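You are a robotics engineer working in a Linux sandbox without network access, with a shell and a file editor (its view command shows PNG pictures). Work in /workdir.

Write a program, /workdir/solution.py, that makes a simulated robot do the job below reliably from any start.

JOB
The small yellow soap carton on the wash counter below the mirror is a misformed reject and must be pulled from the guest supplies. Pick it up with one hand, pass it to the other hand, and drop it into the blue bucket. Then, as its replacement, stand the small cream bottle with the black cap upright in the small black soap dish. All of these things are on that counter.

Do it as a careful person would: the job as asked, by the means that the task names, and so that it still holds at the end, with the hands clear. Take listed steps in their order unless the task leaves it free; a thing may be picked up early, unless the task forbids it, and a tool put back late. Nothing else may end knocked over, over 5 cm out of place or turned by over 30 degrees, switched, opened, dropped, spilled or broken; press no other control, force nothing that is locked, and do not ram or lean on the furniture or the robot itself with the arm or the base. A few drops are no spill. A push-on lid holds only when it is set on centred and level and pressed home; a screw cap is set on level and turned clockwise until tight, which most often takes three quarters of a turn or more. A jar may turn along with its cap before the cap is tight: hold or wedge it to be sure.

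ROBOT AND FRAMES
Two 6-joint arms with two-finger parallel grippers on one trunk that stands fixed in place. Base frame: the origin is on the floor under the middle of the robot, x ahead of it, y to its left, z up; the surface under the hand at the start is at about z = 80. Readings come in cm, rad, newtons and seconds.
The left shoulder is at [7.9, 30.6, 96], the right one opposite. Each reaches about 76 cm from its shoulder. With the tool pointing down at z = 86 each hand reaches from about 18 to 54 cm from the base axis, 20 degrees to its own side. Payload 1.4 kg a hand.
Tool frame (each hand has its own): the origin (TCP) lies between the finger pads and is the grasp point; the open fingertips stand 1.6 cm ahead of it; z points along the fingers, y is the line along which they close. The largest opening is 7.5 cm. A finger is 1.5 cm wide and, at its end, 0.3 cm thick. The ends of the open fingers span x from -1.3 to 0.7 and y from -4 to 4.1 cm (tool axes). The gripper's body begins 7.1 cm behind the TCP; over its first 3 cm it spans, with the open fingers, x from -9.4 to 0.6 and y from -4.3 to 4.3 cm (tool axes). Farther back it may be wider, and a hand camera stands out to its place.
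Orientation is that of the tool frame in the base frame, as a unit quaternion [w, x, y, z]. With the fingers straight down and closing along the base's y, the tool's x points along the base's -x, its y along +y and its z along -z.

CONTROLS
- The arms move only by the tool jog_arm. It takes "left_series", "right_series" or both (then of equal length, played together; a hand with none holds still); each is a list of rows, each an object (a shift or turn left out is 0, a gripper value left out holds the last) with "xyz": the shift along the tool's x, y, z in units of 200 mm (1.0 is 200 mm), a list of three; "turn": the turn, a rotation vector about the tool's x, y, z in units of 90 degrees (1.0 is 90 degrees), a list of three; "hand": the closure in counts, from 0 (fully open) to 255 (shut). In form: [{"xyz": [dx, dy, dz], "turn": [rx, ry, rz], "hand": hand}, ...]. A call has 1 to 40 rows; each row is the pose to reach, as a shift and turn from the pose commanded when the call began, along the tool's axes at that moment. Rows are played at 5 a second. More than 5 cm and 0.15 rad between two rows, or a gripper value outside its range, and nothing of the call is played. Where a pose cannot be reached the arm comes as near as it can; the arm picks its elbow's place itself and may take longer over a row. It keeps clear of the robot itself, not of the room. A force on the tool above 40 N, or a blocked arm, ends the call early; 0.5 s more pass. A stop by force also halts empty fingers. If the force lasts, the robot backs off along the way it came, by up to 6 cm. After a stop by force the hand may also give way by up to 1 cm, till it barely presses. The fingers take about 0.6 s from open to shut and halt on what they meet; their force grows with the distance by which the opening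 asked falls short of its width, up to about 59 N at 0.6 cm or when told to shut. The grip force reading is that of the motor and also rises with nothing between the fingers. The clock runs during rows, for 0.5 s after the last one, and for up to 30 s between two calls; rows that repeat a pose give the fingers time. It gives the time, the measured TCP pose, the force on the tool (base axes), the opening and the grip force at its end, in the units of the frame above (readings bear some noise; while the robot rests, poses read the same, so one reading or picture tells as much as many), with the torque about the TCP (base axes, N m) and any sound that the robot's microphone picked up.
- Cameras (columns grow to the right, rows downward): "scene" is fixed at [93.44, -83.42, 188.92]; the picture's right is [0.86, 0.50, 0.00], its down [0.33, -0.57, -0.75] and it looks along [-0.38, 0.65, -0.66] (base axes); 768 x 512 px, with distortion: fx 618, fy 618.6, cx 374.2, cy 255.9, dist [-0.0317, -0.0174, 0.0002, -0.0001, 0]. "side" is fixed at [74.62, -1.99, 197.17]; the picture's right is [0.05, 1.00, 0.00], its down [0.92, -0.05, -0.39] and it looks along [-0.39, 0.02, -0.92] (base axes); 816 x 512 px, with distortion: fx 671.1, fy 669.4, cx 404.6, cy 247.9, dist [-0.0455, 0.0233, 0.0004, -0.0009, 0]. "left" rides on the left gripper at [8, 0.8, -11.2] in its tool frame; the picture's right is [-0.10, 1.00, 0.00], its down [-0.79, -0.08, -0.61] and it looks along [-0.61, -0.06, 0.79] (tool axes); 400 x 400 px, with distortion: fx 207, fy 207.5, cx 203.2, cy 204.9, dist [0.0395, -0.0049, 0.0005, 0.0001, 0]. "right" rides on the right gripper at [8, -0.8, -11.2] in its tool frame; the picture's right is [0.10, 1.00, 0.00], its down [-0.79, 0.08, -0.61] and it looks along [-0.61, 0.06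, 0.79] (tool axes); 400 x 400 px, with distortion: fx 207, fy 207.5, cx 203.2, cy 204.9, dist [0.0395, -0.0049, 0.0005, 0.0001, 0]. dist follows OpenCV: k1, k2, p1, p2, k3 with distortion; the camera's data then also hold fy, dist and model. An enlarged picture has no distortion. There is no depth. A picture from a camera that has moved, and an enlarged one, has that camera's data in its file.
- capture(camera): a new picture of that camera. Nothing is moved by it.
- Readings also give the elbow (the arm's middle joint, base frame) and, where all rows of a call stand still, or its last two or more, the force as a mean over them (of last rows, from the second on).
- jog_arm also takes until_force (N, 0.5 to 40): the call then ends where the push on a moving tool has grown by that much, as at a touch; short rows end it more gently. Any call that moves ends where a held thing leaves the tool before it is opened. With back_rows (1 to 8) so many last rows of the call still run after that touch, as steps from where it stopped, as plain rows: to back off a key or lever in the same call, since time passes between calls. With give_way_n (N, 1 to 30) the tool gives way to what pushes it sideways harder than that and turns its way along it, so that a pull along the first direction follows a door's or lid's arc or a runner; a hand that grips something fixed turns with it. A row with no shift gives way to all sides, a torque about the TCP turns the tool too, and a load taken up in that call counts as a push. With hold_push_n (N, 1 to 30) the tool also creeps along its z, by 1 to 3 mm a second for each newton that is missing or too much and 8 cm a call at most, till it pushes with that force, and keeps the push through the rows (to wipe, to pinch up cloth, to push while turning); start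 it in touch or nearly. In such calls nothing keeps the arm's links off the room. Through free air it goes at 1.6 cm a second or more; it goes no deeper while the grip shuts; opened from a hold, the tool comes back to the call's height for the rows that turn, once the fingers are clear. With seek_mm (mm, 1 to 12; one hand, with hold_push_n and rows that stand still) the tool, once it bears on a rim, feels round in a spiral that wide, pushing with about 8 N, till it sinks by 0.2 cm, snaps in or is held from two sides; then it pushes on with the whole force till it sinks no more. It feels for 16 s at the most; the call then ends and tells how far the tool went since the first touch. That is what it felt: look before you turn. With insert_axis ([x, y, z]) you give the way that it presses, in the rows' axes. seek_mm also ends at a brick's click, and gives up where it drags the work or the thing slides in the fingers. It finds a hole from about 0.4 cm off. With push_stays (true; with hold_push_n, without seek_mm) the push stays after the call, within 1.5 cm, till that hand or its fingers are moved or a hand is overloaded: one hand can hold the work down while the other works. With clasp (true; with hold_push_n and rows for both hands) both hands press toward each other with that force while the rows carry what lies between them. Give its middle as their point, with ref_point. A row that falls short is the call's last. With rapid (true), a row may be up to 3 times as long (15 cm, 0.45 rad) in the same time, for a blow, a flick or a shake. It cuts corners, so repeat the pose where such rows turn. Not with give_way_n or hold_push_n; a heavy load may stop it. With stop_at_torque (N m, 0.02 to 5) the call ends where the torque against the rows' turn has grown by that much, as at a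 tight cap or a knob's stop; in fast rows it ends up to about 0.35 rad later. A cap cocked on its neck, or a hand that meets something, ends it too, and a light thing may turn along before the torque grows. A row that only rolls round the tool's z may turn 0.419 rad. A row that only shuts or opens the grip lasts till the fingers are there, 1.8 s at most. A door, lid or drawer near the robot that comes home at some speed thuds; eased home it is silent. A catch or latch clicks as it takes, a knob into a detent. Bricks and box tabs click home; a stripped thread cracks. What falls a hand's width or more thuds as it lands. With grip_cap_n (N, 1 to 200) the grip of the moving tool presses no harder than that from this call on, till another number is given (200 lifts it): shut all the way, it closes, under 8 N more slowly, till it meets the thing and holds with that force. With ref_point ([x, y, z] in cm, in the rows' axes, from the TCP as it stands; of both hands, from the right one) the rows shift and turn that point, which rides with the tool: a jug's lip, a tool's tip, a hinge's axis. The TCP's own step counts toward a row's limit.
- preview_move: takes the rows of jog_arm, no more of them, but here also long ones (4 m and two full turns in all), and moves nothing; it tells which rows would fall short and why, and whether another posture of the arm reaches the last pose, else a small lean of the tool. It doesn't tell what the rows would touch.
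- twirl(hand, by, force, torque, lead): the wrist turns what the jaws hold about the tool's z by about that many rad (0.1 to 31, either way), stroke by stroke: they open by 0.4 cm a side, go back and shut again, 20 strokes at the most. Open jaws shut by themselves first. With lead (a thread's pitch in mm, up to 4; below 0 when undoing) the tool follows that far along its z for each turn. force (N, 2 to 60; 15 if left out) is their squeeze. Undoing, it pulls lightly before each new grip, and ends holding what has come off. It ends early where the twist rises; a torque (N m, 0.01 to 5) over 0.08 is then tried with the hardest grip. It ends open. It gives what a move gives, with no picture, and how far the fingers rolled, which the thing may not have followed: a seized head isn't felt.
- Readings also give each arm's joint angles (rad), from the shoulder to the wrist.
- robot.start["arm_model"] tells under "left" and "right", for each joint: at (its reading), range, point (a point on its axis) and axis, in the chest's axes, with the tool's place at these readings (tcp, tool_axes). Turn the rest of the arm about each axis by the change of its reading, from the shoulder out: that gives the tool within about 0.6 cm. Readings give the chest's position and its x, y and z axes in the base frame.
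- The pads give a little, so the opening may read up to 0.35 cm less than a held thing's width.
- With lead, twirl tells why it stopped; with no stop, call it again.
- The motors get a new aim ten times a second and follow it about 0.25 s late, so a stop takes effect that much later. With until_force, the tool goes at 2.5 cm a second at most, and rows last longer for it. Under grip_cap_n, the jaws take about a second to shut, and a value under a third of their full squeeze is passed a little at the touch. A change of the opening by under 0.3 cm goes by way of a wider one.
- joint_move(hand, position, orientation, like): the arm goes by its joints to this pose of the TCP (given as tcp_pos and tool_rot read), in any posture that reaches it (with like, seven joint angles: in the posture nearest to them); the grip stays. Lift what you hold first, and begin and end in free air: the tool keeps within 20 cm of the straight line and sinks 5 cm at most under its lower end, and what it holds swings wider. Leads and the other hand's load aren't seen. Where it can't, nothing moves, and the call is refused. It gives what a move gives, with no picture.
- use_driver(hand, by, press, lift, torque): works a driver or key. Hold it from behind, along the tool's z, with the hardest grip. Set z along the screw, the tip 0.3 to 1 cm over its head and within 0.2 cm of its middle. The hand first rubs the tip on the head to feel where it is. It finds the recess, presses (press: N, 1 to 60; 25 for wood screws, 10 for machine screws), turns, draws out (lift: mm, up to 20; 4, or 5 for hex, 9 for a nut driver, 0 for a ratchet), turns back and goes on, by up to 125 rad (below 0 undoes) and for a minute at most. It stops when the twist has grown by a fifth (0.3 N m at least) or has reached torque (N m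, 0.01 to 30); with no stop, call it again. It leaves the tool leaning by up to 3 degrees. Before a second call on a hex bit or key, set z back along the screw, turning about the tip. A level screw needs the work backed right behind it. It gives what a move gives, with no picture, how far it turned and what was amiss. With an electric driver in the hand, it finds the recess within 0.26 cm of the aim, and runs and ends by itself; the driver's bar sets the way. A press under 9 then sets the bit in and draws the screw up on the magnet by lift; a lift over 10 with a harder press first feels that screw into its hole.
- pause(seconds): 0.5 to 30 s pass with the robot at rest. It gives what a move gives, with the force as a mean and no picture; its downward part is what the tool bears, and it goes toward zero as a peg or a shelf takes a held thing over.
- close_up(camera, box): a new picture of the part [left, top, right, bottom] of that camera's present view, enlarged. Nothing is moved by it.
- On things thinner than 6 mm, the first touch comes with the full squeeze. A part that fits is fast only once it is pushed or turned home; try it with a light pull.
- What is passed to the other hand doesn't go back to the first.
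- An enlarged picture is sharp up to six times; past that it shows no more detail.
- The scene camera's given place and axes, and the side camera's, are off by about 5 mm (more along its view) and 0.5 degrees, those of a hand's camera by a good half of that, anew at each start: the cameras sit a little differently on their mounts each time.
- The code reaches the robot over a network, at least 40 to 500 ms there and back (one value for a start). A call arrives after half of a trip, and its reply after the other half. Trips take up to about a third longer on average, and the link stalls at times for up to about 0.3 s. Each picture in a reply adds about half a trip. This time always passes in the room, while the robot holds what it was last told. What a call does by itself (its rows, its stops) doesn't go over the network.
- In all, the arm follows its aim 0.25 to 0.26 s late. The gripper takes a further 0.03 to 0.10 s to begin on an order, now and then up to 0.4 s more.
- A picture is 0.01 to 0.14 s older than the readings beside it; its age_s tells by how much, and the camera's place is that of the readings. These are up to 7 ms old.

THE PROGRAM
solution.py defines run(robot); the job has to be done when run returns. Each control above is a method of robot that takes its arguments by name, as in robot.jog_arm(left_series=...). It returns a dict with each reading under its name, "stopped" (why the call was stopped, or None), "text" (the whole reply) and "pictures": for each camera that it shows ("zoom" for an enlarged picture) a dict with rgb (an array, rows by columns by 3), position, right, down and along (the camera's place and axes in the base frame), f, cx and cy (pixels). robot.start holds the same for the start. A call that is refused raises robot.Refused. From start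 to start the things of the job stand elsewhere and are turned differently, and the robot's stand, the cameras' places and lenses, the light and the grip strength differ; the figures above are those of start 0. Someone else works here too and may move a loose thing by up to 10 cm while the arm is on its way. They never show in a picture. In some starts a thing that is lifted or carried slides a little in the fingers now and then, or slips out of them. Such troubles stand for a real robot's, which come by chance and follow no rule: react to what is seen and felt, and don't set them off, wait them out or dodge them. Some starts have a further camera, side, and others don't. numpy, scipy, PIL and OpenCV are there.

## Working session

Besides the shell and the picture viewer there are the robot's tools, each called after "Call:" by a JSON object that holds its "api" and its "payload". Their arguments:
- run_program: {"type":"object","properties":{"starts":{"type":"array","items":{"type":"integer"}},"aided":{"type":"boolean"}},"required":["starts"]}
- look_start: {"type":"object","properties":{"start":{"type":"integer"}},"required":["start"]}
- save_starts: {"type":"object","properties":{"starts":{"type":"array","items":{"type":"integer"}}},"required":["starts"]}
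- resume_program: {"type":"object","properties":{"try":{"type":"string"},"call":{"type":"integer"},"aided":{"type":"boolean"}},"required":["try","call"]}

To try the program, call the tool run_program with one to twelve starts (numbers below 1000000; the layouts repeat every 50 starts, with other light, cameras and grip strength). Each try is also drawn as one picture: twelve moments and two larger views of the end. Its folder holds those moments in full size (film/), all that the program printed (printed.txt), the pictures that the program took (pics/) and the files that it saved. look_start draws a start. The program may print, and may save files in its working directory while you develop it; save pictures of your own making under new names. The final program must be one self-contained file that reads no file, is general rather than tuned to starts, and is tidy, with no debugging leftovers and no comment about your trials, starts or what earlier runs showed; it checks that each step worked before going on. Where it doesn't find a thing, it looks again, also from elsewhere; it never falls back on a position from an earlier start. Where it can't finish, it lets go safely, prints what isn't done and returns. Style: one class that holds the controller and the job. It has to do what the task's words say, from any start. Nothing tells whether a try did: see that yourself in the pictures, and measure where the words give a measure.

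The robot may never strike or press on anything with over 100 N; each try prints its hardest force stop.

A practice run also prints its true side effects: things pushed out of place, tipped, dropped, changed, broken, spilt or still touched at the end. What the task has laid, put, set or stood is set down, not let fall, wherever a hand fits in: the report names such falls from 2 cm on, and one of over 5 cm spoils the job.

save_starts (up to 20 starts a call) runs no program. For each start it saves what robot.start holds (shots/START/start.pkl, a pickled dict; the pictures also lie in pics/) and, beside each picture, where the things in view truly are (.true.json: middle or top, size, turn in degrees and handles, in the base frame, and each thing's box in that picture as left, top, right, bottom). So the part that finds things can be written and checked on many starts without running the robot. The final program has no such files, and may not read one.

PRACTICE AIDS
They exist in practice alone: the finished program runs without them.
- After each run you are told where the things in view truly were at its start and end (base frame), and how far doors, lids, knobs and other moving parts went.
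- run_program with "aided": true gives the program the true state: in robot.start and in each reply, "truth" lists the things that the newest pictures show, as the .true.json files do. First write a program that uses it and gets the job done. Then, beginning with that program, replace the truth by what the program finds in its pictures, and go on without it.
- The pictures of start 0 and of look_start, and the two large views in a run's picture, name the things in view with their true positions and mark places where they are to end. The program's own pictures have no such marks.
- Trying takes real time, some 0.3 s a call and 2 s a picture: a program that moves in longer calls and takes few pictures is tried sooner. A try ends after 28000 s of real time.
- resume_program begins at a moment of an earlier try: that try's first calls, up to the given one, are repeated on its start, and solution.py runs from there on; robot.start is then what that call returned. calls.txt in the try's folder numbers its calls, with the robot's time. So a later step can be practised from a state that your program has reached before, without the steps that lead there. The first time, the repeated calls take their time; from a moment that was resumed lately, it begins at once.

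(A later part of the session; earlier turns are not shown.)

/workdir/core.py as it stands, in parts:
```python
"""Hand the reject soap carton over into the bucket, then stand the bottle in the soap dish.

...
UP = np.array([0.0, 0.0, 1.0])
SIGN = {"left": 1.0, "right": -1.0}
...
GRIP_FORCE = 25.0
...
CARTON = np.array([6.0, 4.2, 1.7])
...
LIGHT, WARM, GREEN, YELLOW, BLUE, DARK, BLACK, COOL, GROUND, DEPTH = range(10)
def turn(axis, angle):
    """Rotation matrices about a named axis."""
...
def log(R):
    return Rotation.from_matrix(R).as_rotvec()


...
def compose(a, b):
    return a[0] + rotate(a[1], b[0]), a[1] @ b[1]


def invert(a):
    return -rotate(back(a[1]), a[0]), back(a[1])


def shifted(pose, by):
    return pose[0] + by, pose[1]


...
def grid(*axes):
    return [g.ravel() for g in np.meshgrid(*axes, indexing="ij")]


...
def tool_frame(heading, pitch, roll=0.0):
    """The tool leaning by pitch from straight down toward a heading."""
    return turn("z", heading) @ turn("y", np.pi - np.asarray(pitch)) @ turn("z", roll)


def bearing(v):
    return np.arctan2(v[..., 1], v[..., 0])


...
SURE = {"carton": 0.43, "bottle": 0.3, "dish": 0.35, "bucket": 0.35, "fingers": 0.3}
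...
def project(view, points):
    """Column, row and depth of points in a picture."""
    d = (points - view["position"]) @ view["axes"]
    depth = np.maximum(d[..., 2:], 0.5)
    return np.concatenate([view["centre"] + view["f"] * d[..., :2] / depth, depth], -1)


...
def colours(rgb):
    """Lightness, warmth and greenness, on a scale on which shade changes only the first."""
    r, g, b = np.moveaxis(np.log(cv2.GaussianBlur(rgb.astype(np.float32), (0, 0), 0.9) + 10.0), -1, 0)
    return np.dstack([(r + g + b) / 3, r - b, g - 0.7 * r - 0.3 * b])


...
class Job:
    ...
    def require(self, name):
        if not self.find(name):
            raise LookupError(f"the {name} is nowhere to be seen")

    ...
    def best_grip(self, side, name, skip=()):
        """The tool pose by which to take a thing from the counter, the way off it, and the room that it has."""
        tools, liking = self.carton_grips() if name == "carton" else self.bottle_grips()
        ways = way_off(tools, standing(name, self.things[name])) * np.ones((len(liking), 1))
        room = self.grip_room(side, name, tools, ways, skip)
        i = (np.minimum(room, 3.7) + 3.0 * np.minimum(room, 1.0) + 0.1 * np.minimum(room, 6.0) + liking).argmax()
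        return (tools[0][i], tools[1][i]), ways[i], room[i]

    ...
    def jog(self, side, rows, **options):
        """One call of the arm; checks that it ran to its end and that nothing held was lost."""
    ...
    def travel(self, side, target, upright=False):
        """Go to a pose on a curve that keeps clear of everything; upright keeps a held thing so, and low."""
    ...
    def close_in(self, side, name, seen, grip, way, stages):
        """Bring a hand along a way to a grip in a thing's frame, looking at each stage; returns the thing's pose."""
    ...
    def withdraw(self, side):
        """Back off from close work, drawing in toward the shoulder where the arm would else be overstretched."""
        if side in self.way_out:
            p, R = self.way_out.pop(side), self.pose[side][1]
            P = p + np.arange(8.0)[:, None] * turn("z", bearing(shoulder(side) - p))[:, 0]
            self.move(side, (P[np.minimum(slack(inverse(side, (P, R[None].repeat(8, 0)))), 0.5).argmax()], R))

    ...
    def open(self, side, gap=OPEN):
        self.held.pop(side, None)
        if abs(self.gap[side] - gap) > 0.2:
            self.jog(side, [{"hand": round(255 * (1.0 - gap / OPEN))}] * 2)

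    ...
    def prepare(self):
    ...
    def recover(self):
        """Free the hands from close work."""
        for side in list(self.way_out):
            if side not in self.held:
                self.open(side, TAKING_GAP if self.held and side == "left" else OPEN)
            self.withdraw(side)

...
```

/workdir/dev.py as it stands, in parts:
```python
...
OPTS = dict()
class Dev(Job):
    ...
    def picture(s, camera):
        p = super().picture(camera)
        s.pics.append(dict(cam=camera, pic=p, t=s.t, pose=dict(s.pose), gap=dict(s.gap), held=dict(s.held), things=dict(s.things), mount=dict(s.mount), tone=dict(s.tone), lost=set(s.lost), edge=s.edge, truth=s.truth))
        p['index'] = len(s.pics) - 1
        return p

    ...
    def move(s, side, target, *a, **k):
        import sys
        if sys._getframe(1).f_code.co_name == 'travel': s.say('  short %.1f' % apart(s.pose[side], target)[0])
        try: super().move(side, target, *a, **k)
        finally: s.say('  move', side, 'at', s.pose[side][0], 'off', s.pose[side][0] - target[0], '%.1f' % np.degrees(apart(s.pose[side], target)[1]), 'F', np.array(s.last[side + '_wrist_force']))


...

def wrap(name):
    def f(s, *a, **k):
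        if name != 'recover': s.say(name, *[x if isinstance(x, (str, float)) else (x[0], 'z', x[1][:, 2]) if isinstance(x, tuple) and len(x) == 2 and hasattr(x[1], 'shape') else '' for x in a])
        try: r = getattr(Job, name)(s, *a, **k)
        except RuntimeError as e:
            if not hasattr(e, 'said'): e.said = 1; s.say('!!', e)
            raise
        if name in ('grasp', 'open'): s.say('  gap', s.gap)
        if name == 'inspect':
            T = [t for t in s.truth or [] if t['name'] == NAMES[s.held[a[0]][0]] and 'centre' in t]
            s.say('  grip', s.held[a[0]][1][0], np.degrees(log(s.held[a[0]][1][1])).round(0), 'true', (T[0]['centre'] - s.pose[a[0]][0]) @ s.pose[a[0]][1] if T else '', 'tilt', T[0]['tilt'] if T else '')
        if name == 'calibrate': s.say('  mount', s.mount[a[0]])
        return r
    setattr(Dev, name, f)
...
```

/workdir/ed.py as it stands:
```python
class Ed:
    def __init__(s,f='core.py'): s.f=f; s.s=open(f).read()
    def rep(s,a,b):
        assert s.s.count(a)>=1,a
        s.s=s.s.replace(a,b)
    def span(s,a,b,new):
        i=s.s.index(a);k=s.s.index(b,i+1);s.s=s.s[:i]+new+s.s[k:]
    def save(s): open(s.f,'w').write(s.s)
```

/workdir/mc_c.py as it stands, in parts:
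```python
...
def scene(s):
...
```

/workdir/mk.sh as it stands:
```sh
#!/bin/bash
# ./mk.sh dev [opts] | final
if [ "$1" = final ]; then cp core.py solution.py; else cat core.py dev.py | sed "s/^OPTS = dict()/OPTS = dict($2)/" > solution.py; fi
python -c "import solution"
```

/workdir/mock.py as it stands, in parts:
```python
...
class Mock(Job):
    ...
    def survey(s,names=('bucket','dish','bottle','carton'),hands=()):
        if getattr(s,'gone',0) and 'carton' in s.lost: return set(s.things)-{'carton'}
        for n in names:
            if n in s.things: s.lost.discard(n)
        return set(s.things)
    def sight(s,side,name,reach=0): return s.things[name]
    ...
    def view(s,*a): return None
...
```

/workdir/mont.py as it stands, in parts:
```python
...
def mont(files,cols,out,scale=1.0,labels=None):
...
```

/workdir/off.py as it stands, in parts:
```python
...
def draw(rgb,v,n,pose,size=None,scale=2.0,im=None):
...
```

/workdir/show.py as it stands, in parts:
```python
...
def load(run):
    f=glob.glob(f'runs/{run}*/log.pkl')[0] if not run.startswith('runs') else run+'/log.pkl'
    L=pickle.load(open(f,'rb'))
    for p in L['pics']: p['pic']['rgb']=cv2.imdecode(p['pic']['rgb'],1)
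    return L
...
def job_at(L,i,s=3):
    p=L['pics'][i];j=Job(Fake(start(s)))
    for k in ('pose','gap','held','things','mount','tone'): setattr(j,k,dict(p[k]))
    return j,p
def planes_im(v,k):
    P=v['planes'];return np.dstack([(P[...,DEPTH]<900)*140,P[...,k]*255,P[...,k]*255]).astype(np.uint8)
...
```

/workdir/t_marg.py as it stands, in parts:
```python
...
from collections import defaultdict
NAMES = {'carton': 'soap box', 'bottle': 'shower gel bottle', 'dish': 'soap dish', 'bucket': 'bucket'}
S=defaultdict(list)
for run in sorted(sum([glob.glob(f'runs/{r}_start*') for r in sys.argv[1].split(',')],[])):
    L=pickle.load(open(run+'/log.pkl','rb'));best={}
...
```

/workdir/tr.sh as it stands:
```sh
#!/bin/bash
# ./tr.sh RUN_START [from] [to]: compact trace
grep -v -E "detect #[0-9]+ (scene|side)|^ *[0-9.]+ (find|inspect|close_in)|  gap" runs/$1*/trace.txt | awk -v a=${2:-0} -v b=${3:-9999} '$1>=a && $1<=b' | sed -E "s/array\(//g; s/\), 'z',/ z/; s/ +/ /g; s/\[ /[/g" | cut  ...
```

```bash
cd /workdir && export OMP_NUM_THREADS=1 OPENBLAS_NUM_THREADS=1 MALLOC_TRIM_THRESHOLD_=1000000000 MALLOC_MMAP_THRESHOLD_=1000000000; ./tr.sh 026_start28 | grep -v 'fit #.*left\|move' | cut -c1-170 | grep -i 'bottle\|!!\|travel right\|right carton' | head -70; python show.py 026_start28 0-63 hand
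```

```text
 0.0 travel right ([32., -32., 106.] z [0.41, 0.15, -0.9 ]))
 14.2 travel right ([67.83, -14.62, 88.19] z [0.7 , 0.31, -0.64]))
 27.6 detect #12 right carton 0.97 [70.1 -13.24 79.34] err [1.1 0.06 -1.46] swing [-3. 3.4 0. ]
 27.6 travel right ([62.96, -12.89, 86.65] z [0.53, 0.63, -0.57]))
 37.7 detect #15 right bottle 0.23 [68.33 -5.44 84.81] err [0.53 0.56 0.31] swing [-2.1 -3.1 0. ]
 37.7 !! the right hand does not see the bottle where it was
 37.7 travel right ([63.04, -12.87, 86.65] z [0.53, 0.63, -0.57]))
 37.7 detect #20 right bottle 0.26 [69.86 -6.33 84.79] err [2.06 -0.33 0.29] swing [-0.1 -1.2 0. ]
 37.7 !! the right hand does not see the bottle where it was
 37.7 travel right ([63.05, -12.87, 86.65] z [0.53, 0.63, -0.57]))
 37.7 detect #25 right bottle 0.43 [69.13 -4.79 82.87] err [1.33 1.21 -1.63] swing [-1.3 -0.4 0. ]
 37.7 travel right ([68.47, -14.03, 86.74] z [0.64, 0.31, -0.71]))
 66.0 detect #28 right carton 0.96 [70.21 -12.92 79.44] err [1.21 0.38 -1.36] swing [-4. 2.6 0. ]
 74.2 fit #29 right carton 0.83 [70.25 -13.08 79.39] err [1.25 0.22 -1.41] swing [-0.3 1. -0. ]
 80.6 fit #30 right carton 0.74 [70.78 -12.76 79.31] err [1.78 0.54 -1.49] swing [-1. 3.6 0. ]
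 80.6 grasp right carton ([70.78, -12.77, 79.28] z [0.12, 0.09, 0.99])) 4.2
 87.7 fit #31 right carton 0.88 [67.6 -13.56 82.87] err [1. 0.14 -1.43] swing [-1.4 4.5 -0.3]
 87.7 travel right ([50.41, -18.41, 89.22] z [0.18, 0.86, -0.48]))
 98.7 fit #32 right carton 0.80 [50.7 -16.29 88.83] err [0.8 0.31 -1.07] swing [2.1 -5.6 -1. ]
 98.7 fit #32 right carton 0.84 [50.78 -15.9 88.59] err [0.88 0.7 -1.31] swing [6.5 -3.5 -1. ]
 148.4 travel right ([32., -32., 106.] z [0.41, 0.15, -0.9 ]))
 181.2 pick bottle
 181.2 travel right ([62.41, -9.5 , 84.87] z [0.65, 0.46, -0.61]))
 192.9 detect #50 right bottle 0.64 [69.29 -5.14 82.83] err [1.49 0.86 -1.67] swing [-3. -1.1 0. ]
 197.8 fit #51 right bottle 0.50 [69.33 -5.49 83.17] err [1.53 0.51 -1.33] swing [0. -0.2 0. ]
 204.7 fit #52 right bottle 0.56 [69.3 -5.52 83.44] err [1.5 0.48 -1.06] swing [-0.8 2.6 -0. ]
 209.3 fit #53 right bottle 0.46 [69.52 -5.61 83.73] err [1.72 0.39 -0.77] swing [0.1 -0.7 0. ]
 209.3 grasp right bottle ([69.51, -5.61, 83.73] z [0., 0., 1.])) 3.1
 216.4 fit #54 right bottle 0.39 [68.11 -5.9 86.23] err [1.41 0.2 -0.87] swing [-4.1 1.6 -0.1]
 216.4 fit #54 right bottle 0.35 [68.04 -5.96 86.04] err [1.34 0.14 -1.06] swing [-3.9 0.9 -0. ]
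 216.4 stand_bottle
 216.4 travel right ([59.68, -23.33, 88.35] z [0.63, 0.41, -0.65]))
 227.4 fit #55 right bottle 0.35 [59.92 -23.08 88.53] err [1.02 0.22 -1.37] swing [-5.4 3. -0.3]
 227.4 fit #55 right bottle 0.34 [59.92 -23.09 88.54] err [1.02 0.21 -1.36] swing [-5.4 3. -0.3]
 227.4 travel right ([52.38, -33.65, 88.41] z [0.63, 0.41, -0.65]))
 235.1 fit #58 right bottle 0.40 [52.74 -33.48 88.65] err [0.94 0.32 -1.45] swing [-3.9 1.7 -0.2]
 235.1 fit #58 right bottle 0.40 [52.74 -33.48 88.65] err [0.94 0.32 -1.45] swing [-3.8 1.6 -0.2]
 241.7 fit #61 right bottle 0.36 [56.23 -30.33 84.99] err [1.03 0.47 -1.31] swing [-4.9 2.7 -0.2]
 241.7 fit #61 right bottle 0.37 [56.23 -30.32 84.99] err [1.03 0.48 -1.31] swing [-4.7 2.5 -0.2]
 250.9 detect #62 right bottle 0.70 [57.31 -29.69 83.31] err [1.41 1.21 -1.69] swing [-1.4 0.1 0. ]
 250.9 travel right ([32., -32., 106.] z [0.41, 0.15, -0.9 ]))
 257.9 travel right ([32., -32., 106.] z [0.41, 0.15, -0.9 ]))
```

View /workdir/v/m1.png

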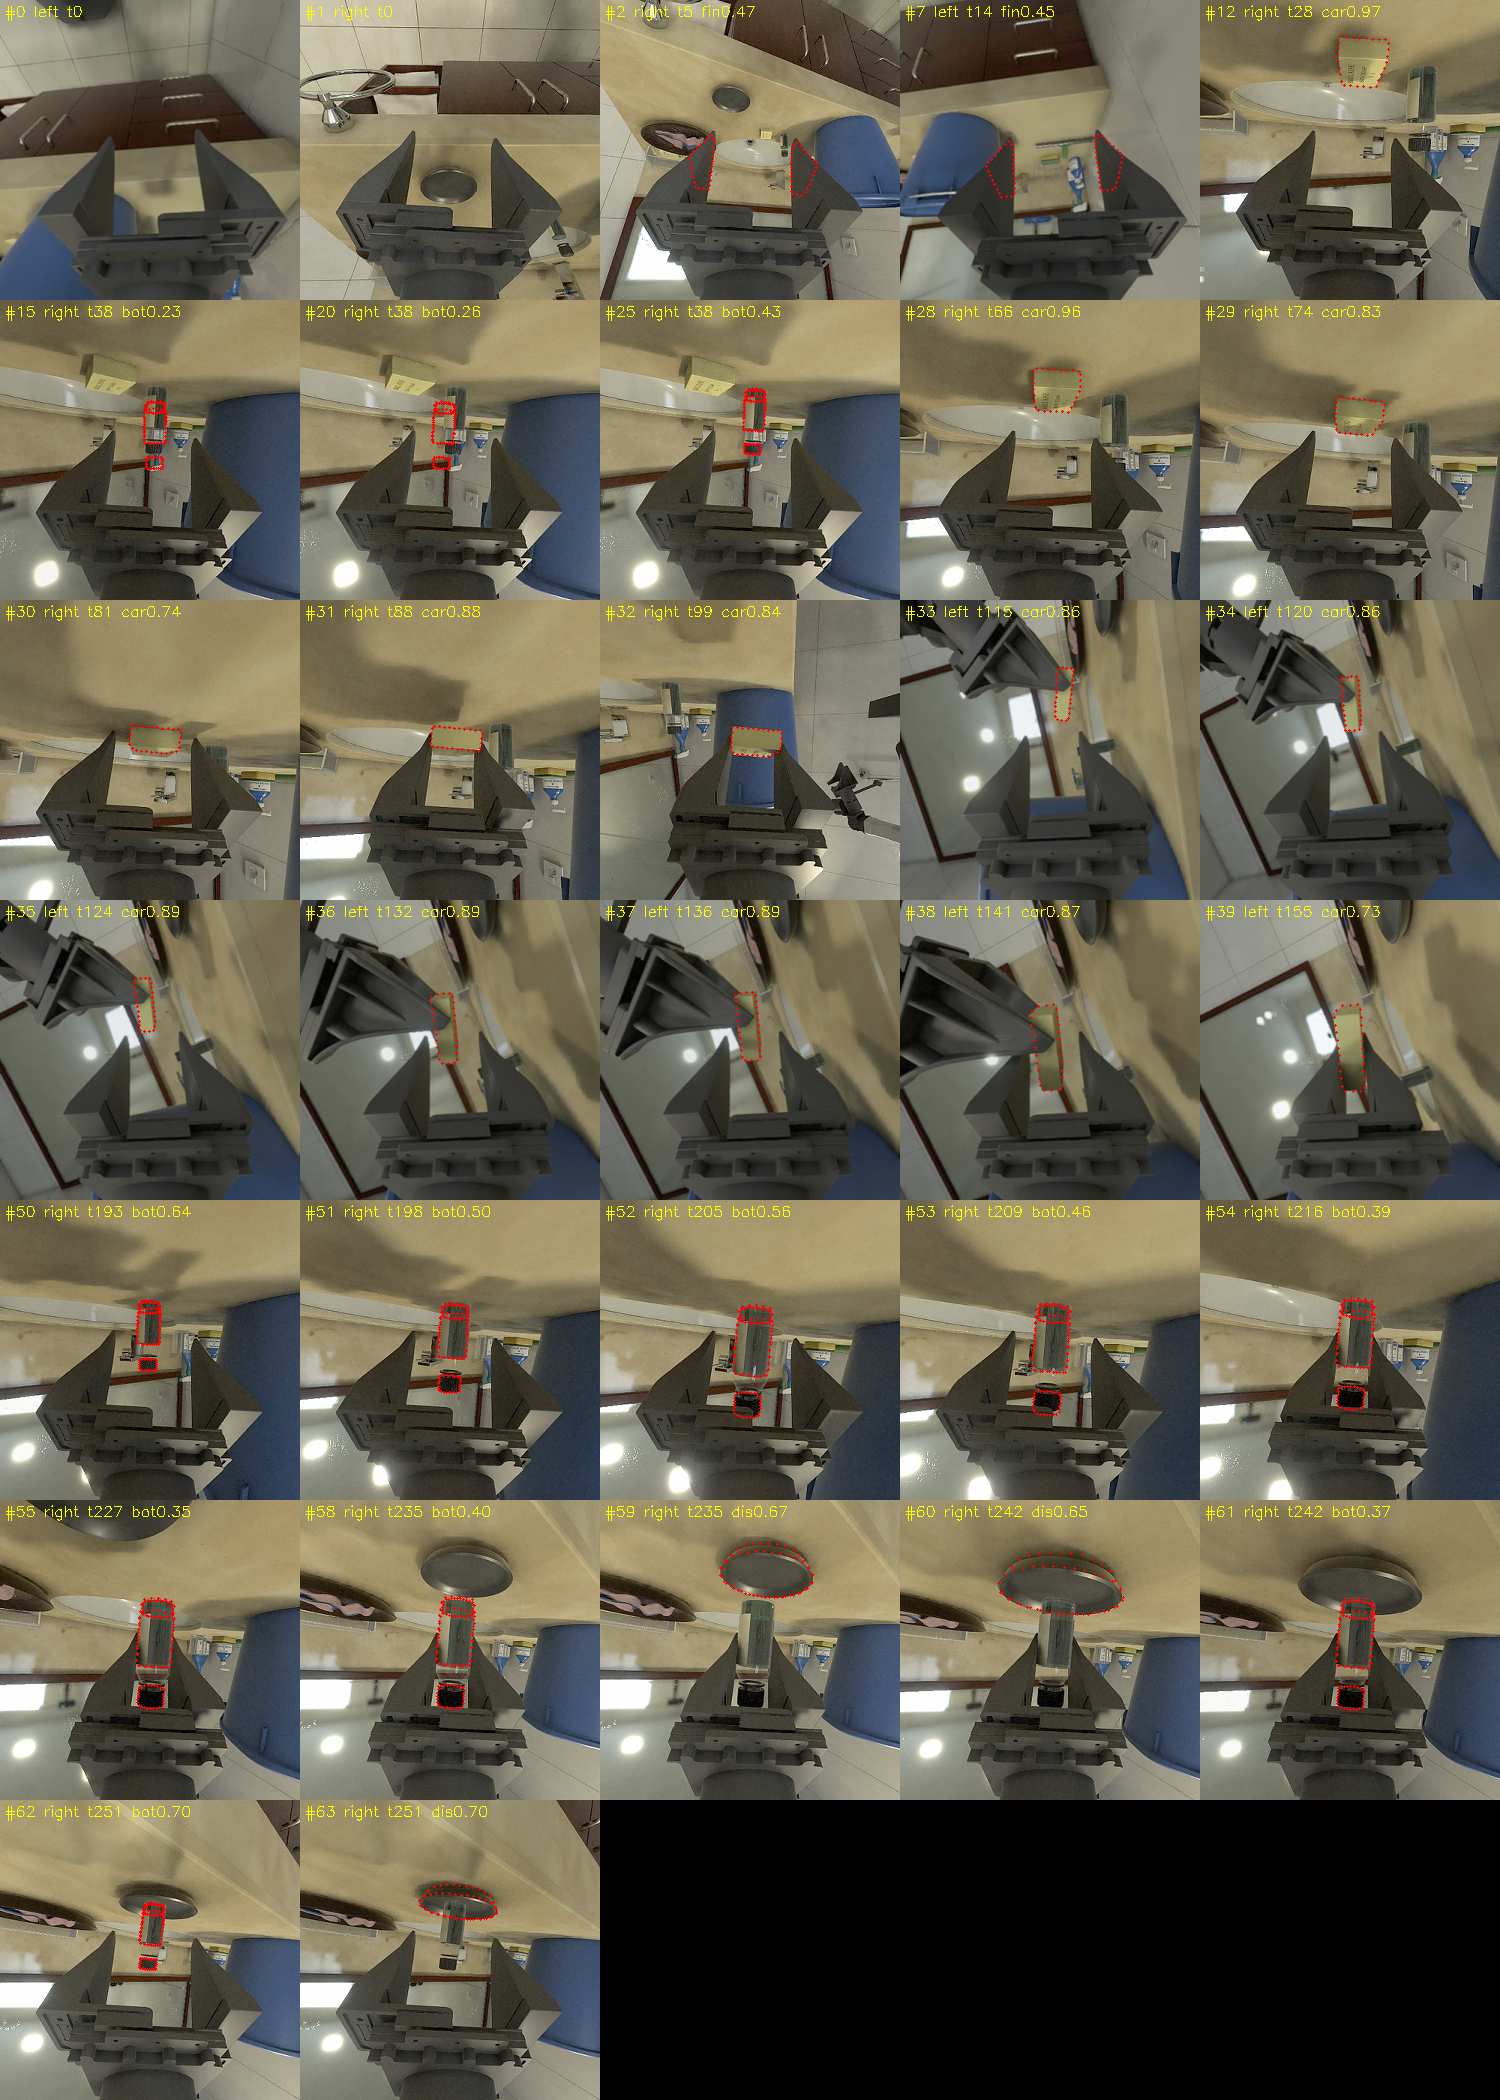

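```bash
cd /workdir && export OMP_NUM_THREADS=1 OPENBLAS_NUM_THREADS=1 MALLOC_TRIM_THRESHOLD_=1000000000 MALLOC_MMAP_THRESHOLD_=1000000000
cat > t_bias.py <<'E'
from show import *
NAMES = {'carton': 'soap box', 'bottle': 'shower gel bottle', 'dish': 'soap dish', 'bucket': 'bucket'}
for run in sorted(sum([glob.glob(f'runs/{r}_start*') for r in sys.argv[1].split(',')],[])):
    L=pickle.load(open(run+'/log.pkl','rb'));E={}
    for f in L['fits']:
        p=L['pics'][f['index']];T=[t for t in p['truth'] or [] if t['name']==NAMES.get(f['name']) and 'centre' in t]
        if not T or f['score']<SURE[f['name']]+.1 or (f['how']!='detect' and p['cam']!='left'): continue
        e=f['pose'][0]-T[0]['centre']
        if np.linalg.norm(e)<6: E.setdefault((p['cam'],f['name']),[]).append(e)
    m=lambda k:'['+' '.join('%4.1f'%x for x in np.median(E[k],0)[:3 if k[0] in SIGN else 2])+']' if k in E else '-'
    print(run[5:].replace('start',''),'R',*[m(('right',n)) for n in ('carton','bottle','dish')],'L',m(('left','carton')),'scene',*[m(('scene',n)) for n in ('carton','bottle','dish','bucket')])
E
python t_bias.py 015,019,022,026
python - <<'E'
from mc_c import *
import json,glob
A=[]
for s in range(30):
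    j=scene(s);tr=[t for f in glob.glob(f'shots/{s}/pics/*.true.json') for t in json.load(open(f))['things'] if t['name']=='towel ring'];o=np.array([j.edge,tr[0]['centre'][1]+45])
    A.append([j.things[n][0][:2]-o for n in ('carton','bottle','dish','bucket')]+[o])
A=np.array(A)
for i,n in enumerate(('carton','bottle','dish','bucket','origin')): print(n,A[:,i].min(0),A[:,i].max(0))
for a in range(4):
    for b in range(a): print(a,b,np.sort(np.linalg.norm(A[:,a]-A[:,b],axis=1))[:5],end=' ; ')
print();print(np.c_[A[:,4],A[:,0],A[:,1],A[:,2],A[:,3]].round().astype(int).tolist())
E
```

```text
015_0 R [ 0.3 -0.4 -0.3] [ 1.3 -0.0 -0.4] [ 0.0 -0.4 -0.4] L [ 0.7 -0.2 -0.0] scene [-0.5  0.7] [-0.3  0.4] [-0.4  0.6] [-0.2  0.1]
015_11 R [-0.2  0.4  0.3] [ 0.5  1.0  0.2] [ 0.4  0.2 -0.1] L [ 0.4 -0.4  0.7] scene [-0.6  0.2] [-0.4  0.0] [-0.4  0.0] [-0.2 -0.3]
015_14 R [-0.2  0.5  0.3] [ 1.2  0.1 -0.4] [ 0.2  0.1 -0.5] L [-1.5 -0.2  3.5] scene [ 0.2  0.5] [ 0.0  0.9] [ 0.2  0.9] [-0.1  0.8]
015_15 R [-0.3  0.3 -0.6] [ 0.3  0.7  0.1] [-0.6  0.2 -0.2] L [ 0.4  0.0 -0.4] scene [ 0.3  1.2] [ 0.2  1.2] [ 0.3  1.2] [ 0.3  1.1]
015_2 R [ 0.2  0.6  1.2] [ 0.3  0.9  1.2] [ 0.5 -0.4  0.9] L [ 0.7  0.1 -0.7] scene [ 0.5  1.4] [ 0.6  1.4] [ 0.5  0.7] [ 0.2  0.4]
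015_7 R [ 0.4  2.1  1.8] [ 0.4  1.3  2.1] [ 0.5  0.6  1.8] L [-1.0 -0.5  2.0] scene [-0.3 -0.6] [-0.3 -0.4] [-0.3 -0.4] [-0.3 -0.2]
019_50 R [ 0.4  0.1  0.1] [ 1.0  0.3 -0.2] [ 0.1 -0.1 -0.5] L [ 0.5 -0.6 -0.3] scene [-0.2 -0.1] [-0.1 -0.0] [-0.1  0.0] [-0.3 -0.1]
019_52 R [-0.4  1.5  1.1] [ 0.1  0.8  1.4] [ 0.4 -0.7  0.9] L [ 1.2 -0.4 -0.8] scene - [ 0.5 -0.3] [ 0.5 -0.6] [ 0.3 -0.7]
019_56 R [-0.3  0.4  0.1] [ 0.3  0.4  0.5] [ 0.1 -0.2  0.2] L [-0.5 -0.7  2.3] scene [ 0.1 -0.2] [ 0.1 -0.2] [ 0.1 -0.5] [-0.2 -1.0]
019_57 R [-0.0  1.8  1.7] [ 0.7  1.4  2.1] [ 0.4  0.5  2.2] L [-1.1 -0.4  2.2] scene [ 0.8  0.3] [ 0.6  0.6] [ 0.7  0.9] [ 0.4  0.4]
019_61 R [-0.1  0.4  0.3] [ 0.7  1.0  0.2] [ 0.5  0.1 -0.1] L [ 0.8  0.1  0.8] scene [-0.5  1.0] [-0.3  1.0] [-0.2  0.9] [-0.2  0.2]
019_64 R [-0.0  0.4  0.3] [ 1.1  0.1 -0.5] [ 0.2  0.2 -0.7] L [-1.9 -0.1  3.6] scene - [-1.7  0.4] [-1.8  0.5] [-1.3  0.5]
019_65 R [-0.5  0.4 -0.6] [ 1.3  1.6 -0.2] [-0.5  0.2 -0.5] L [ 1.0 -0.2 -0.4] scene - [ 0.1 -0.3] [ 0.0 -0.4] [ 0.3 -0.0]
019_69 R [ 0.6  0.4  0.9] [ 0.2  0.6  1.5] [ 0.3 -0.3  0.9] L [-0.5 -0.8  1.4] scene [-0.1  0.3] [ 0.0  0.6] [-0.1  0.5] [-0.6  0.0]
022_100 R [ 0.3  0.1  0.1] [ 0.7  0.2 -0.2] [ 0.0 -0.3 -0.5] L [ 1.2 -0.3 -0.2] scene [ 1.1 -0.9] [ 1.1 -0.8] [ 1.0 -0.8] [ 1.2 -1.0]
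022_114 R [ 0.1  0.6  0.1] [ 1.3 -0.0 -0.6] [ 0.4 -0.0 -0.8] L [-1.4 -1.0  3.5] scene [-0.9  0.8] [-0.8  0.6] [-0.8  0.7] [-0.6  0.4]
022_53 R [-0.2  0.1  0.3] [-0.1  0.6  0.4] [-0.4 -0.3 -0.1] L [-0.1  1.1 -1.5] scene [-1.6  0.7] [-1.5  0.7] [-1.4  0.4] [-1.1  0.3]
022_55 R [ 0.2  1.1  1.8] [ 0.1  2.3  1.6] [ 1.1 -0.7  0.9] L [-0.7  0.7  0.0] scene [-1.3  0.5] [-1.3  0.3] [-1.1  0.2] [-1.6 -0.4]
022_62 R [ 0.2  0.9  0.6] [ 0.4  1.0  0.1] [ 0.2 -1.3 -0.3] L [ 0.5 -0.6  1.0] scene [-3.0 -1.5] - [-3.1 -1.4] [-3.2 -1.9]
022_63 R [-0.3  0.3  0.0] [ 1.1  0.0 -0.1] [ 0.1  0.1 -0.4] L [ 0.2  0.3 -0.2] scene [-0.3  0.7] [-0.1  0.5] [-0.0  0.3] [-0.1 -0.4]
022_64 R [-0.0  0.4  0.2] [ 1.1  0.0 -0.5] [ 0.3  0.2 -0.7] L [-1.6 -0.7  3.7] scene [-2.1 -1.3] [-1.8  0.4] [-1.8  0.4] [-1.3  0.5]
022_68 R [ 0.2  0.8  1.0] [ 0.2  0.6  0.9] [ 0.6 -0.1  0.3] L [-1.0 -0.9  3.2] scene [-0.4 -1.8] [-0.5 -1.7] [-0.3 -1.7] [-0.6 -2.5]
026_28 R [ 0.8 -0.2 -1.6] [ 1.4  1.1 -1.8] [ 0.4  0.3 -2.0] L [ 1.9 -0.2 -2.6] scene [ 0.2  0.2] [ 0.2 -0.7] [ 0.1 -0.9] [ 0.1 -0.8]
carton [  3.7 -20.6] [24.   0.5]
bottle [  8.5 -15. ] [27.9  2.5]
dish [  5.6 -35.5] [ 24.3 -12.9]
bucket [11.1 16. ] [20.6 23.6]
origin [35. -5.] [45.  5.]
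1 0 [7.4  7.96 8.08 8.1  8.36] ; 2 0 [12.24 13.21 14.17 14.56 15.25] ; 2 1 [10.59 11.98 13.85 14.06 16.34] ; 3 0 [20.52 21.02 21.04 22.01 22.59] ; 3 1 [18.51 20.34 21.09 21.47 22.  ] ; 3 2 [32.17 33.13 34.02 35.32 40.87] ; 
[[35, 0, 12, -5, 18, -13, 13, -29, 15, 18], [40, -5, 14, 0, 25, -5, 7, -28, 12, 22], [40, 5, 9, -3, 18, -5, 21, -36, 17, 17], [40, 0, 14, -9, 24, -1, 17, -34, 21, 20], [40, 0, 4, -12, 21, -10, 17, -34, 18, 16], [40, 5, 14, -9, 10, -3, 19, -24, 14, 19], [40, 0, 11, -2, 21, 2, 17, -35, 11, 22], [35, 5, 8, -3, 26, -14, 13, -31, 19, 17], [40, 0, 12, -8, 25, -4, 6, -23, 21, 20], [45, 0, 5, -19, 27, -6, 12, -32, 19, 20], [45, -5, 5, -18, 24, -3, 19, -30, 15, 18], [40, -5, 10, -8, 24, -3, 22, -13, 15, 18], [35, -5, 4, -20, 21, -7, 10, -33, 13, 17], [35, 0, 8, -6, 16, -10, 10, -29, 16, 17], [40, 0, 5, -15, 19, -13, 14, -29, 16, 16], [40, -5, 6, -17, 26, -1, 24, -15, 18, 18], [35, 5, 15, -4, 27, -10, 10, -26, 16, 21], [40, 5, 18, -2, 23, -15, 11, -26, 17, 20], [45, 0, 8, 0, 16, -2, 14, -22, 13, 19], [40, 5, 23, -13, 24, 2, 6, -26, 20, 24], [45, 0, 23, -5, 27, -13, 7, -33, 12, 16], [35, 0, 10, -21, 28, -4, 15, -32, 14, 18], [40, 0, 5, -5, 19, -8, 9, -28, 15, 24], [45, -5, 8, -12, 25, -1, 22, -13, 18, 21], [40, 0, 7, -14, 27, -5, 21, -28, 16, 18], [40, 5, 20, -9, 8, -7, 10, -25, 13, 16], [40, 0, 7, -13, 13, -6, 18, -31, 12, 20], [45, 0, 21, -7, 14, -2, 7, -24, 16, 16], [45, -5, 24, -8, 23, -1, 11, -26, 12, 18], [40, 0, 6, -3, 20, 1, 23, -13, 15, 22]]
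```

```bash
cd /workdir && cat > e3.py <<'E'
from ed import Ed
e=Ed('dev.py')
e.rep('''def wrap(name):''','''def skewtest(s):
    """Practice only: shut the jaws on the carton askew and see what it does."""
    s.prepare(); s.survey()
    yaw = lambda: [(t['centre'], t['yaw'], t['tilt']) for t in s.truth if t['name'] == 'soap box']
    for wide, skew in ((0, 0.4), (0, 0.55), (1, 0.22), (0, 0.7)):
        def grips():
            p, R = s.things['carton']
            sign, k, pitch = grid((-1.0, 1.0), (-skew, skew), (0.8,))
            u = R.T[wide] * sign[:, None]
            behind = np.maximum(0.5 * CARTON[wide] - 2.0, 0.0) + 0.25 * np.cos(pitch) + 0.9 * np.sin(pitch)
            height = 1.6 * np.cos(pitch) + 0.6 * np.sin(pitch) + 0.2 - 0.85
            back_ = turn('z', bearing(u) + k)[..., 0]
            near = np.maximum(0.5 * CARTON[wide] - 2.0, 0.0) * 0.5
            return (p - near * u - (behind - 2 * near)[:, None] * back_ + height[:, None] * UP, tool_frame(bearing(u) + k, pitch)), 0 * k
        s.carton_grips = grips
        try:
            s.recover(); s.lost.add('carton'); s.require('carton')
            for _ in range(2):
                planned = s.things['carton']; tool, way, room = s.best_grip('right', 'carton')
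                if room < 0: raise RuntimeError('no room')
                s.travel('right', shifted(tool, way)); seen = s.sight('right', 'carton')
            grip = compose(invert(planned), tool)
            seen = s.close_in('right', 'carton', seen, grip, way, (0.45, 0.0))
            before = yaw(); s.jog('right', [{'hand': 255}] * 4, grip_cap_n=GRIP_FORCE); s.picture('right')
            print(wide, skew, 'heading %.0f' % np.degrees(bearing(s.pose['right'][1][:, 2])), before, 'gap', s.gap['right'], yaw())
            low = s.pose['right']; s.move('right', shifted(low, 3 * UP)); s.picture('right'); print('   lifted', s.gap['right'], yaw())
            s.move('right', low); s.open('right'); s.withdraw('right')
        except RuntimeError as e: print(wide, skew, e)


def wrap(name):''')
e.rep('''        j.run()
''','''        if OPTS.get('skew'): skewtest(j)
        else: j.run()
''')
e.save()
E
python e3.py && ./mk.sh dev skew=1
```

```text
(no output)
```

Call:
{"api": "run_program", "payload": {"starts": [9,15], "aided": true}}

```text
start 9: the program ran to its end; ended at 156 s after 95 calls; force stops 0; side effects: none; picture: runs/027_start9/film.png
truly, at the start (base frame, cm): soap box middle [50.1, -19.2, 80.8], turned 92.0 degrees; bucket middle [64.0, 20.1, 93.2], turned 177.0 degrees; shower gel bottle middle [71.7, -5.7, 84.5], turned -108.0 degrees; soap dish top [57.4, -31.8, 80.5], turned -121.0 degrees; soap dish middle [57.4, -31.8, 80.8], turned -121.0 degrees; towel ring middle [41.0, -45.0, 67.0], turned to 0.0 degrees (shut 0.0, open 100.0); bucket handle middle [64.7, 33.4, 103.8], turned to 93.0 degrees (shut 93.0, open -93.0); bottle cap middle [71.7, -5.7, 88.6], turned -108.0 degrees
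truly, at the end (base frame, cm): soap box middle [53.9, -19.9, 80.8], turned 159.0 degrees; bucket middle [64.0, 20.1, 93.2], turned 177.0 degrees; shower gel bottle middle [71.7, -5.7, 84.5], turned -108.0 degrees; soap dish top [57.4, -31.8, 80.5], turned -121.0 degrees; soap dish middle [57.4, -31.8, 80.8], turned -121.0 degrees; bottle cap middle [71.7, -5.7, 88.6], turned -108.0 degrees; towel ring middle [41.0, -45.0, 67.0], turned to 0.0 degrees (shut 0.0, open 100.0); bucket handle middle [64.7, 33.4, 103.8], turned to 93.0 degrees (shut 93.0, open -93.0); cleaning cloth middle [88.6, -39.5, 81.8], its own corners [[87.1, -31.4, 80.7], [88.5, -43.7, 81.4], [88.6, -38.8, 83.1], [88.0, -34.6, 80.9]], 35% lying open; round tray middle [89.2, -39.5, 81.5], turned -90.0 degrees
truly, parts that move: towel ring turns from 0 (shut) to 100 (open) degrees: 0 at the start, 0 to 0 on the way, 0 at the end; bucket handle turns from 93 (shut) to -93 (open) degrees: 93 at the start, 93 to 93 on the way, 93 at the end; right cupboard door turns from 0 (shut) to 100 (open) degrees: 0 at the start, 0 to 0 on the way, 0 at the end
0 0.4 heading -65 [([50.1, -19.2, 80.8], 92.0, 0)] gap 4.37 [([50.0, -19.4, 80.8], 108.0, 0)]
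   lifted 4.37 [([49.6, -19.6, 83.4], 108.0, 1)]
0 0.55 heading -43 [([50.3, -19.2, 80.8], 108.0, 0)] gap 4.32 [([51.5, -20.1, 80.9], 133.0, 0)]
   lifted 4.32 [([51.0, -20.3, 83.3], 133.0, 1)]
1 0.22 heading 32 [([51.8, -20.0, 80.8], 133.0, 0)] gap 6.45 [([51.7, -19.7, 80.9], 132.0, 0)]
   lifted 6.45 [([51.1, -19.8, 83.1], 132.0, 2)]
0 0.7 heading -8 [([52.0, -19.7, 80.8], 132.0, 0)] gap 4.51 [([53.6, -20.0, 80.9], 159.0, 0)]
   lifted 4.51 [([53.1, -20.1, 83.1], 159.0, 1)]
END 156.0 passed False discarded False placed False pics 48 F 5

start 15: the program ran to its end; ended at 160 s after 99 calls; force stops 0; side effects: none; picture: runs/027_start15/film.png
truly, at the start (base frame, cm): soap box middle [46.2, -21.8, 80.8], turned 4.0 degrees; bucket middle [58.4, 12.8, 93.2], turned -89.0 degrees; shower gel bottle middle [66.4, -5.9, 84.5], turned 140.0 degrees; soap dish top [64.3, -19.8, 80.5], turned 34.0 degrees; bucket handle middle [45.1, 12.7, 103.8], turned to 93.0 degrees (shut 93.0, open -93.0); soap dish middle [64.3, -19.8, 80.8], turned 34.0 degrees; towel ring middle [36.0, -50.0, 67.0], turned to 0.0 degrees (shut 0.0, open 100.0); bottle cap middle [66.4, -5.9, 88.6], turned 140.0 degrees
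truly, at the end (base frame, cm): soap box middle [48.4, -21.4, 80.8], turned 6.0 degrees; bucket middle [58.4, 12.8, 93.2], turned -89.0 degrees; shower gel bottle middle [66.4, -5.9, 84.5], turned 140.0 degrees; soap dish top [64.3, -19.8, 80.5], turned 34.0 degrees; soap dish middle [64.3, -19.8, 80.8], turned 34.0 degrees; bottle cap middle [66.4, -5.9, 88.6], turned 140.0 degrees; towel ring middle [36.0, -50.0, 67.0], turned to 0.0 degrees (shut 0.0, open 100.0); bucket handle middle [45.1, 12.7, 103.8], turned to 93.0 degrees (shut 93.0, open -93.0)
truly, parts that move: bucket handle turns from 93 (shut) to -93 (open) degrees: 93 at the start, 93 to 93 on the way, 93 at the end; towel ring turns from 0 (shut) to 100 (open) degrees: 0 at the start, 0 to 0 on the way, 0 at the end; right cupboard door turns from 0 (shut) to 100 (open) degrees: 0 at the start, 0 to 0 on the way, 0 at the end
0 0.4 heading -20 [([46.2, -21.8, 80.8], 4.0, 0)] gap 4.14 [([46.1, -22.0, 80.9], -20.0, 0)]
   lifted 4.12 [([45.7, -22.2, 82.9], -20.0, 2)]
0 0.55 the right hand does not see the carton where it was
1 0.22 heading 52 [([46.2, -22.2, 80.8], -24.0, 0)] gap 6.52 [([46.1, -22.0, 80.9], -26.0, 0)]
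   lifted 6.52 [([45.8, -22.8, 82.5], -27.0, 3)]
0 0.7 heading 17 [([46.6, -22.3, 80.8], -23.0, 0)] gap 4.29 [([48.3, -21.5, 80.9], 6.0, 0)]
   lifted 4.29 [([47.5, -21.6, 82.7], 6.0, 2)]
END 160.3 passed False discarded False placed False pics 50 F 16
```

```bash
cd /workdir && export OMP_NUM_THREADS=1 OPENBLAS_NUM_THREADS=1 MALLOC_TRIM_THRESHOLD_=1000000000 MALLOC_MMAP_THRESHOLD_=1000000000; ./tr.sh 027_start15 | grep -v 'scene\|side' | grep -B14 -A3 '!!' | cut -c1-170; python show.py 027_start15 14-34 hand
```

```text
 52.2 detect #23 right carton 0.90 [46.3 -21.12 80.66] err [-0.3 0.78 -0.14] swing [-0.4 0.4 -0. ]
 52.2 travel right ([45.71, -20.41, 88.06] z [0.39, -0.6 , -0.7 ]))
 61.5 detect #24 right carton 0.80 [46.69 -23.25 79.89] err [0.09 -1.35 -0.91] swing [3.1 -2.5 -0. ]
 61.5 travel right ([45.71, -22.44, 87.28] z [0.45, -0.56, -0.7 ]))
 65.8 detect #25 right carton 0.91 [47.15 -22.88 79.92] err [0.55 -0.98 -0.88] swing [2. -0.9 -0. ]
 68.0 move right at [46.11 -21.65 83.73] off [-0.2 0.14 -0.04] 0.4 F [0.7 -0.2 1.9]
 68.0 fit #26 right carton 0.46 [47.14 -22.69 79.94] err [0.54 -0.79 -0.86] swing [0.4 0.6 0. ]
 70.0 move right at [46.24 -21.92 81. ] off [0.06 -0.03 0.14] 0.4 F [-1.7 1.2 3.5]
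 70.0 fit #27 right carton 0.45 [47.36 -23.37 79.73] err [0.76 -1.47 -1.07] swing [3.4 5.8 0. ]
 72.2 move right at [46.44 -22.13 81.29] off [-0.04 0.48 0.56] 0.7 F [-6.2 -0.4 4. ]
 74.0 move right at [46.49 -22.17 81.26] off [0.01 0.44 0.53] 0.9 F [-5.1 3.3 8.5]
 76.0 FORCE [-0.1, 1.0, -0.2] [-4.5, 5.9, 13.9]
 76.0 move right at [46.48 -22.19 81.23] off [0. 0.42 0.5 ] 0.8 F [-4.5 5.9 13.9]
 76.0 fit #28 right carton 0.29 [47.34 -23.42 79.5 ] err [0.74 -1.52 -1.3 ] swing [-0.7 -0.3 -0. ]
 76.0 !! the right hand does not see the carton where it was
 76.0 open right 7.5
 79.3 move right at [46.03 -22.83 85.21] off [-0.28 -1.04 -2.13] 2.4 F [-4.1 -2.4 -3. ]
 79.3 travel left ([24., 42., 106.] z [0.43, 0. , -0.9 ]))
```

View /workdir/v/m1.png

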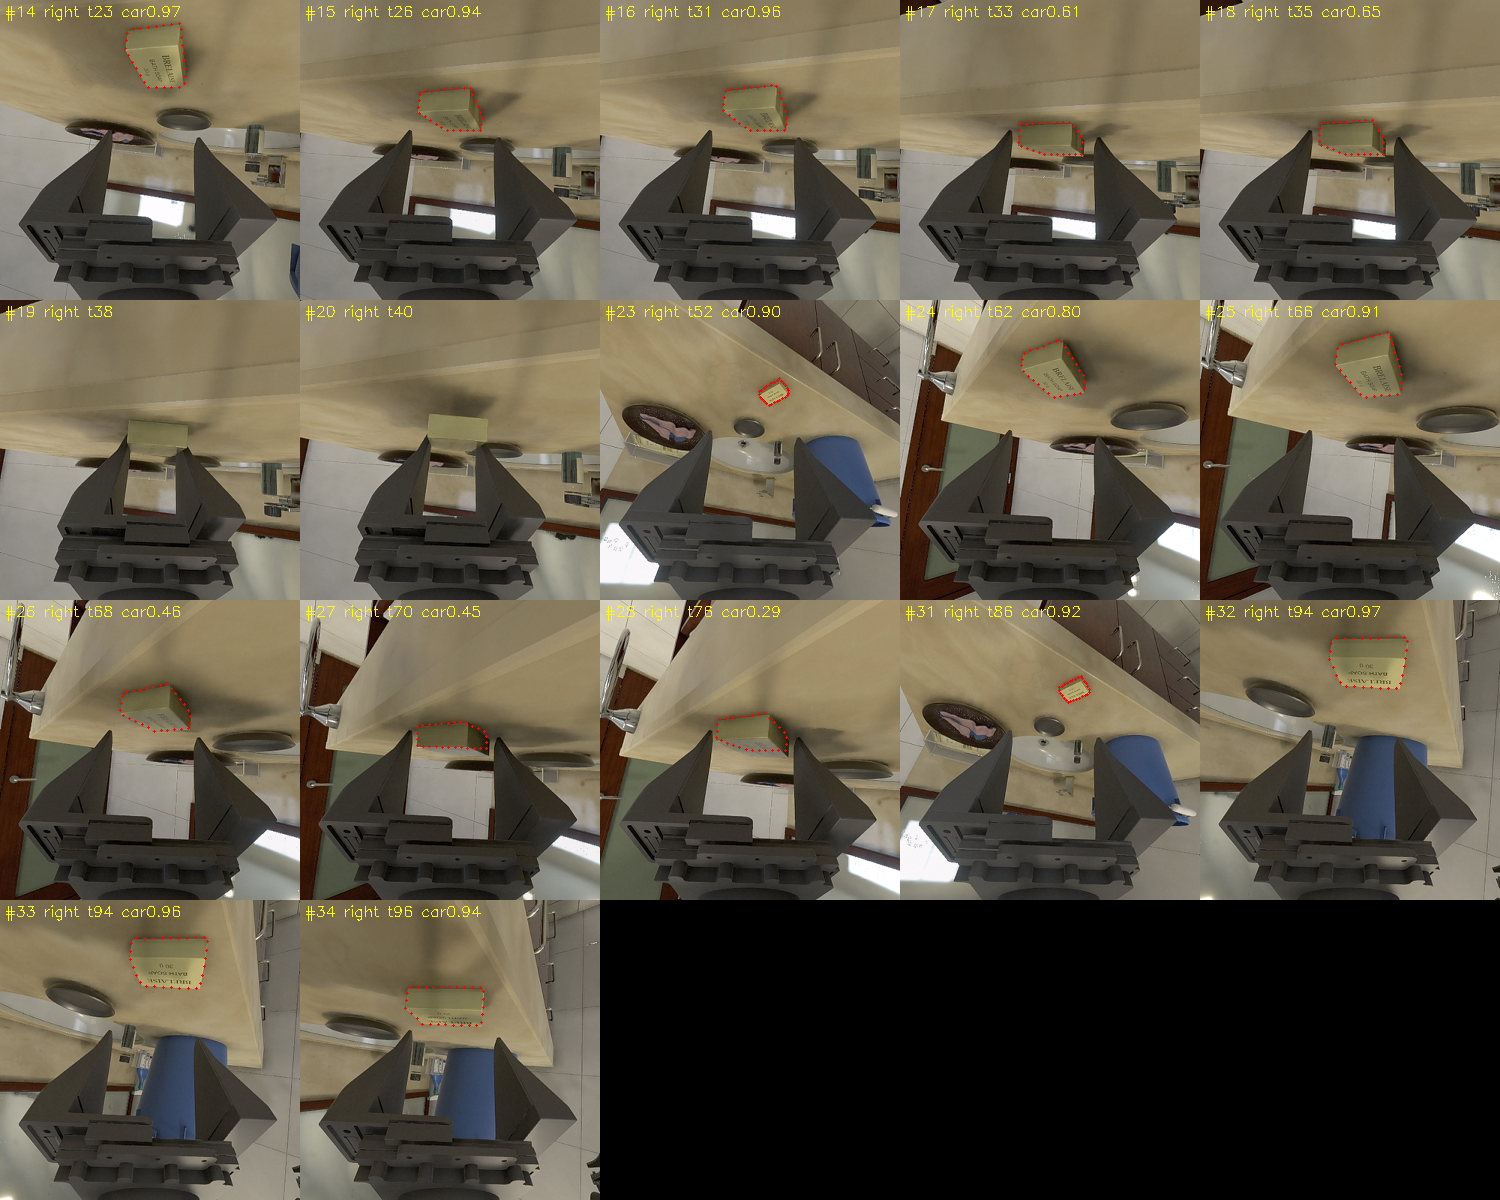

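```bash
cd /workdir && export OMP_NUM_THREADS=1 OPENBLAS_NUM_THREADS=1 MALLOC_TRIM_THRESHOLD_=1000000000 MALLOC_MMAP_THRESHOLD_=1000000000; cat > t_y.py <<'E'
from show import *
ims=[];lab=[]
for a in sys.argv[1:]:
  run,idx=a.split(':');L=load(run)
  for i in map(int,idx.split(',')):
    j,p=job_at(L,i);j.lost=set(p['lost']);f=[f for f in L['fits'] if f['index']==i][-1]
    v=j.view(p['cam'],p['pic'],'carton')
    c=colours(p['pic']['rgb'])-j.tone[p['cam']]
    a=draw(p['pic']['rgb'],v,'carton',f['pose'],None,2.0)
    b=draw(p['pic']['rgb'],v,'carton',f['pose'],None,2.0,cv2.resize(planes_im(v,YELLOW),None,fx=2,fy=2))
    g=cv2.resize(np.dstack([np.clip(c[...,2]*1500+100,0,255)]*3).astype(np.uint8),None,fx=2,fy=2)
    w=cv2.resize(np.dstack([np.clip(c[...,1]*300+150,0,255)]*3).astype(np.uint8),None,fx=2,fy=2)
    ims+= [x[200:460,270:570] for x in (a,b,g,w)];lab+=[f'{i} {f["score"]:.2f}','yellow','green','warm']
    u=project(v,f['pose'][0]).astype(int);print(i,j.tone[p['cam']],[c[u[1]+k,u[0]].round(2).tolist() for k in (-25,-12,0,12)])
mont(ims,4,'v/m1.png',1,lab)
E
python t_y.py 027_start15:17,26,27,28
```

```text
17 [4.65 0.53 0.01] [[-0.6299999952316284, 0.009999999776482582, 0.029999999329447746], [-0.3499999940395355, -0.009999999776482582, 0.07999999821186066], [-0.3100000023841858, 0.0, 0.07999999821186066], [-0.20000000298023224, -0.05000000074505806, 0.029999999329447746]]
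26 [4.63 0.55 0.01] [[-0.4699999988079071, 0.009999999776482582, 0.07999999821186066], [-0.4000000059604645, 0.029999999329447746, 0.07999999821186066], [-0.1899999976158142, -0.1899999976158142, 0.03999999910593033], [-0.12999999523162842, -0.23000000417232513, 0.029999999329447746]]
27 [4.62 0.55 0.01] [[-0.6899999976158142, 0.029999999329447746, 0.03999999910593033], [-0.6200000047683716, 0.0, 0.09000000357627869], [-0.5299999713897705, 0.009999999776482582, 0.07999999821186066], [-0.10999999940395355, -0.2800000011920929, 0.019999999552965164]]
28 [4.71 0.56 0.01] [[-0.5199999809265137, -0.029999999329447746, 0.07000000029802322], [-0.3400000035762787, 0.019999999552965164, 0.07999999821186066], [-0.2800000011920929, 0.029999999329447746, 0.07999999821186066], [-0.1899999976158142, -0.28999999165534973, 0.019999999552965164]]
```

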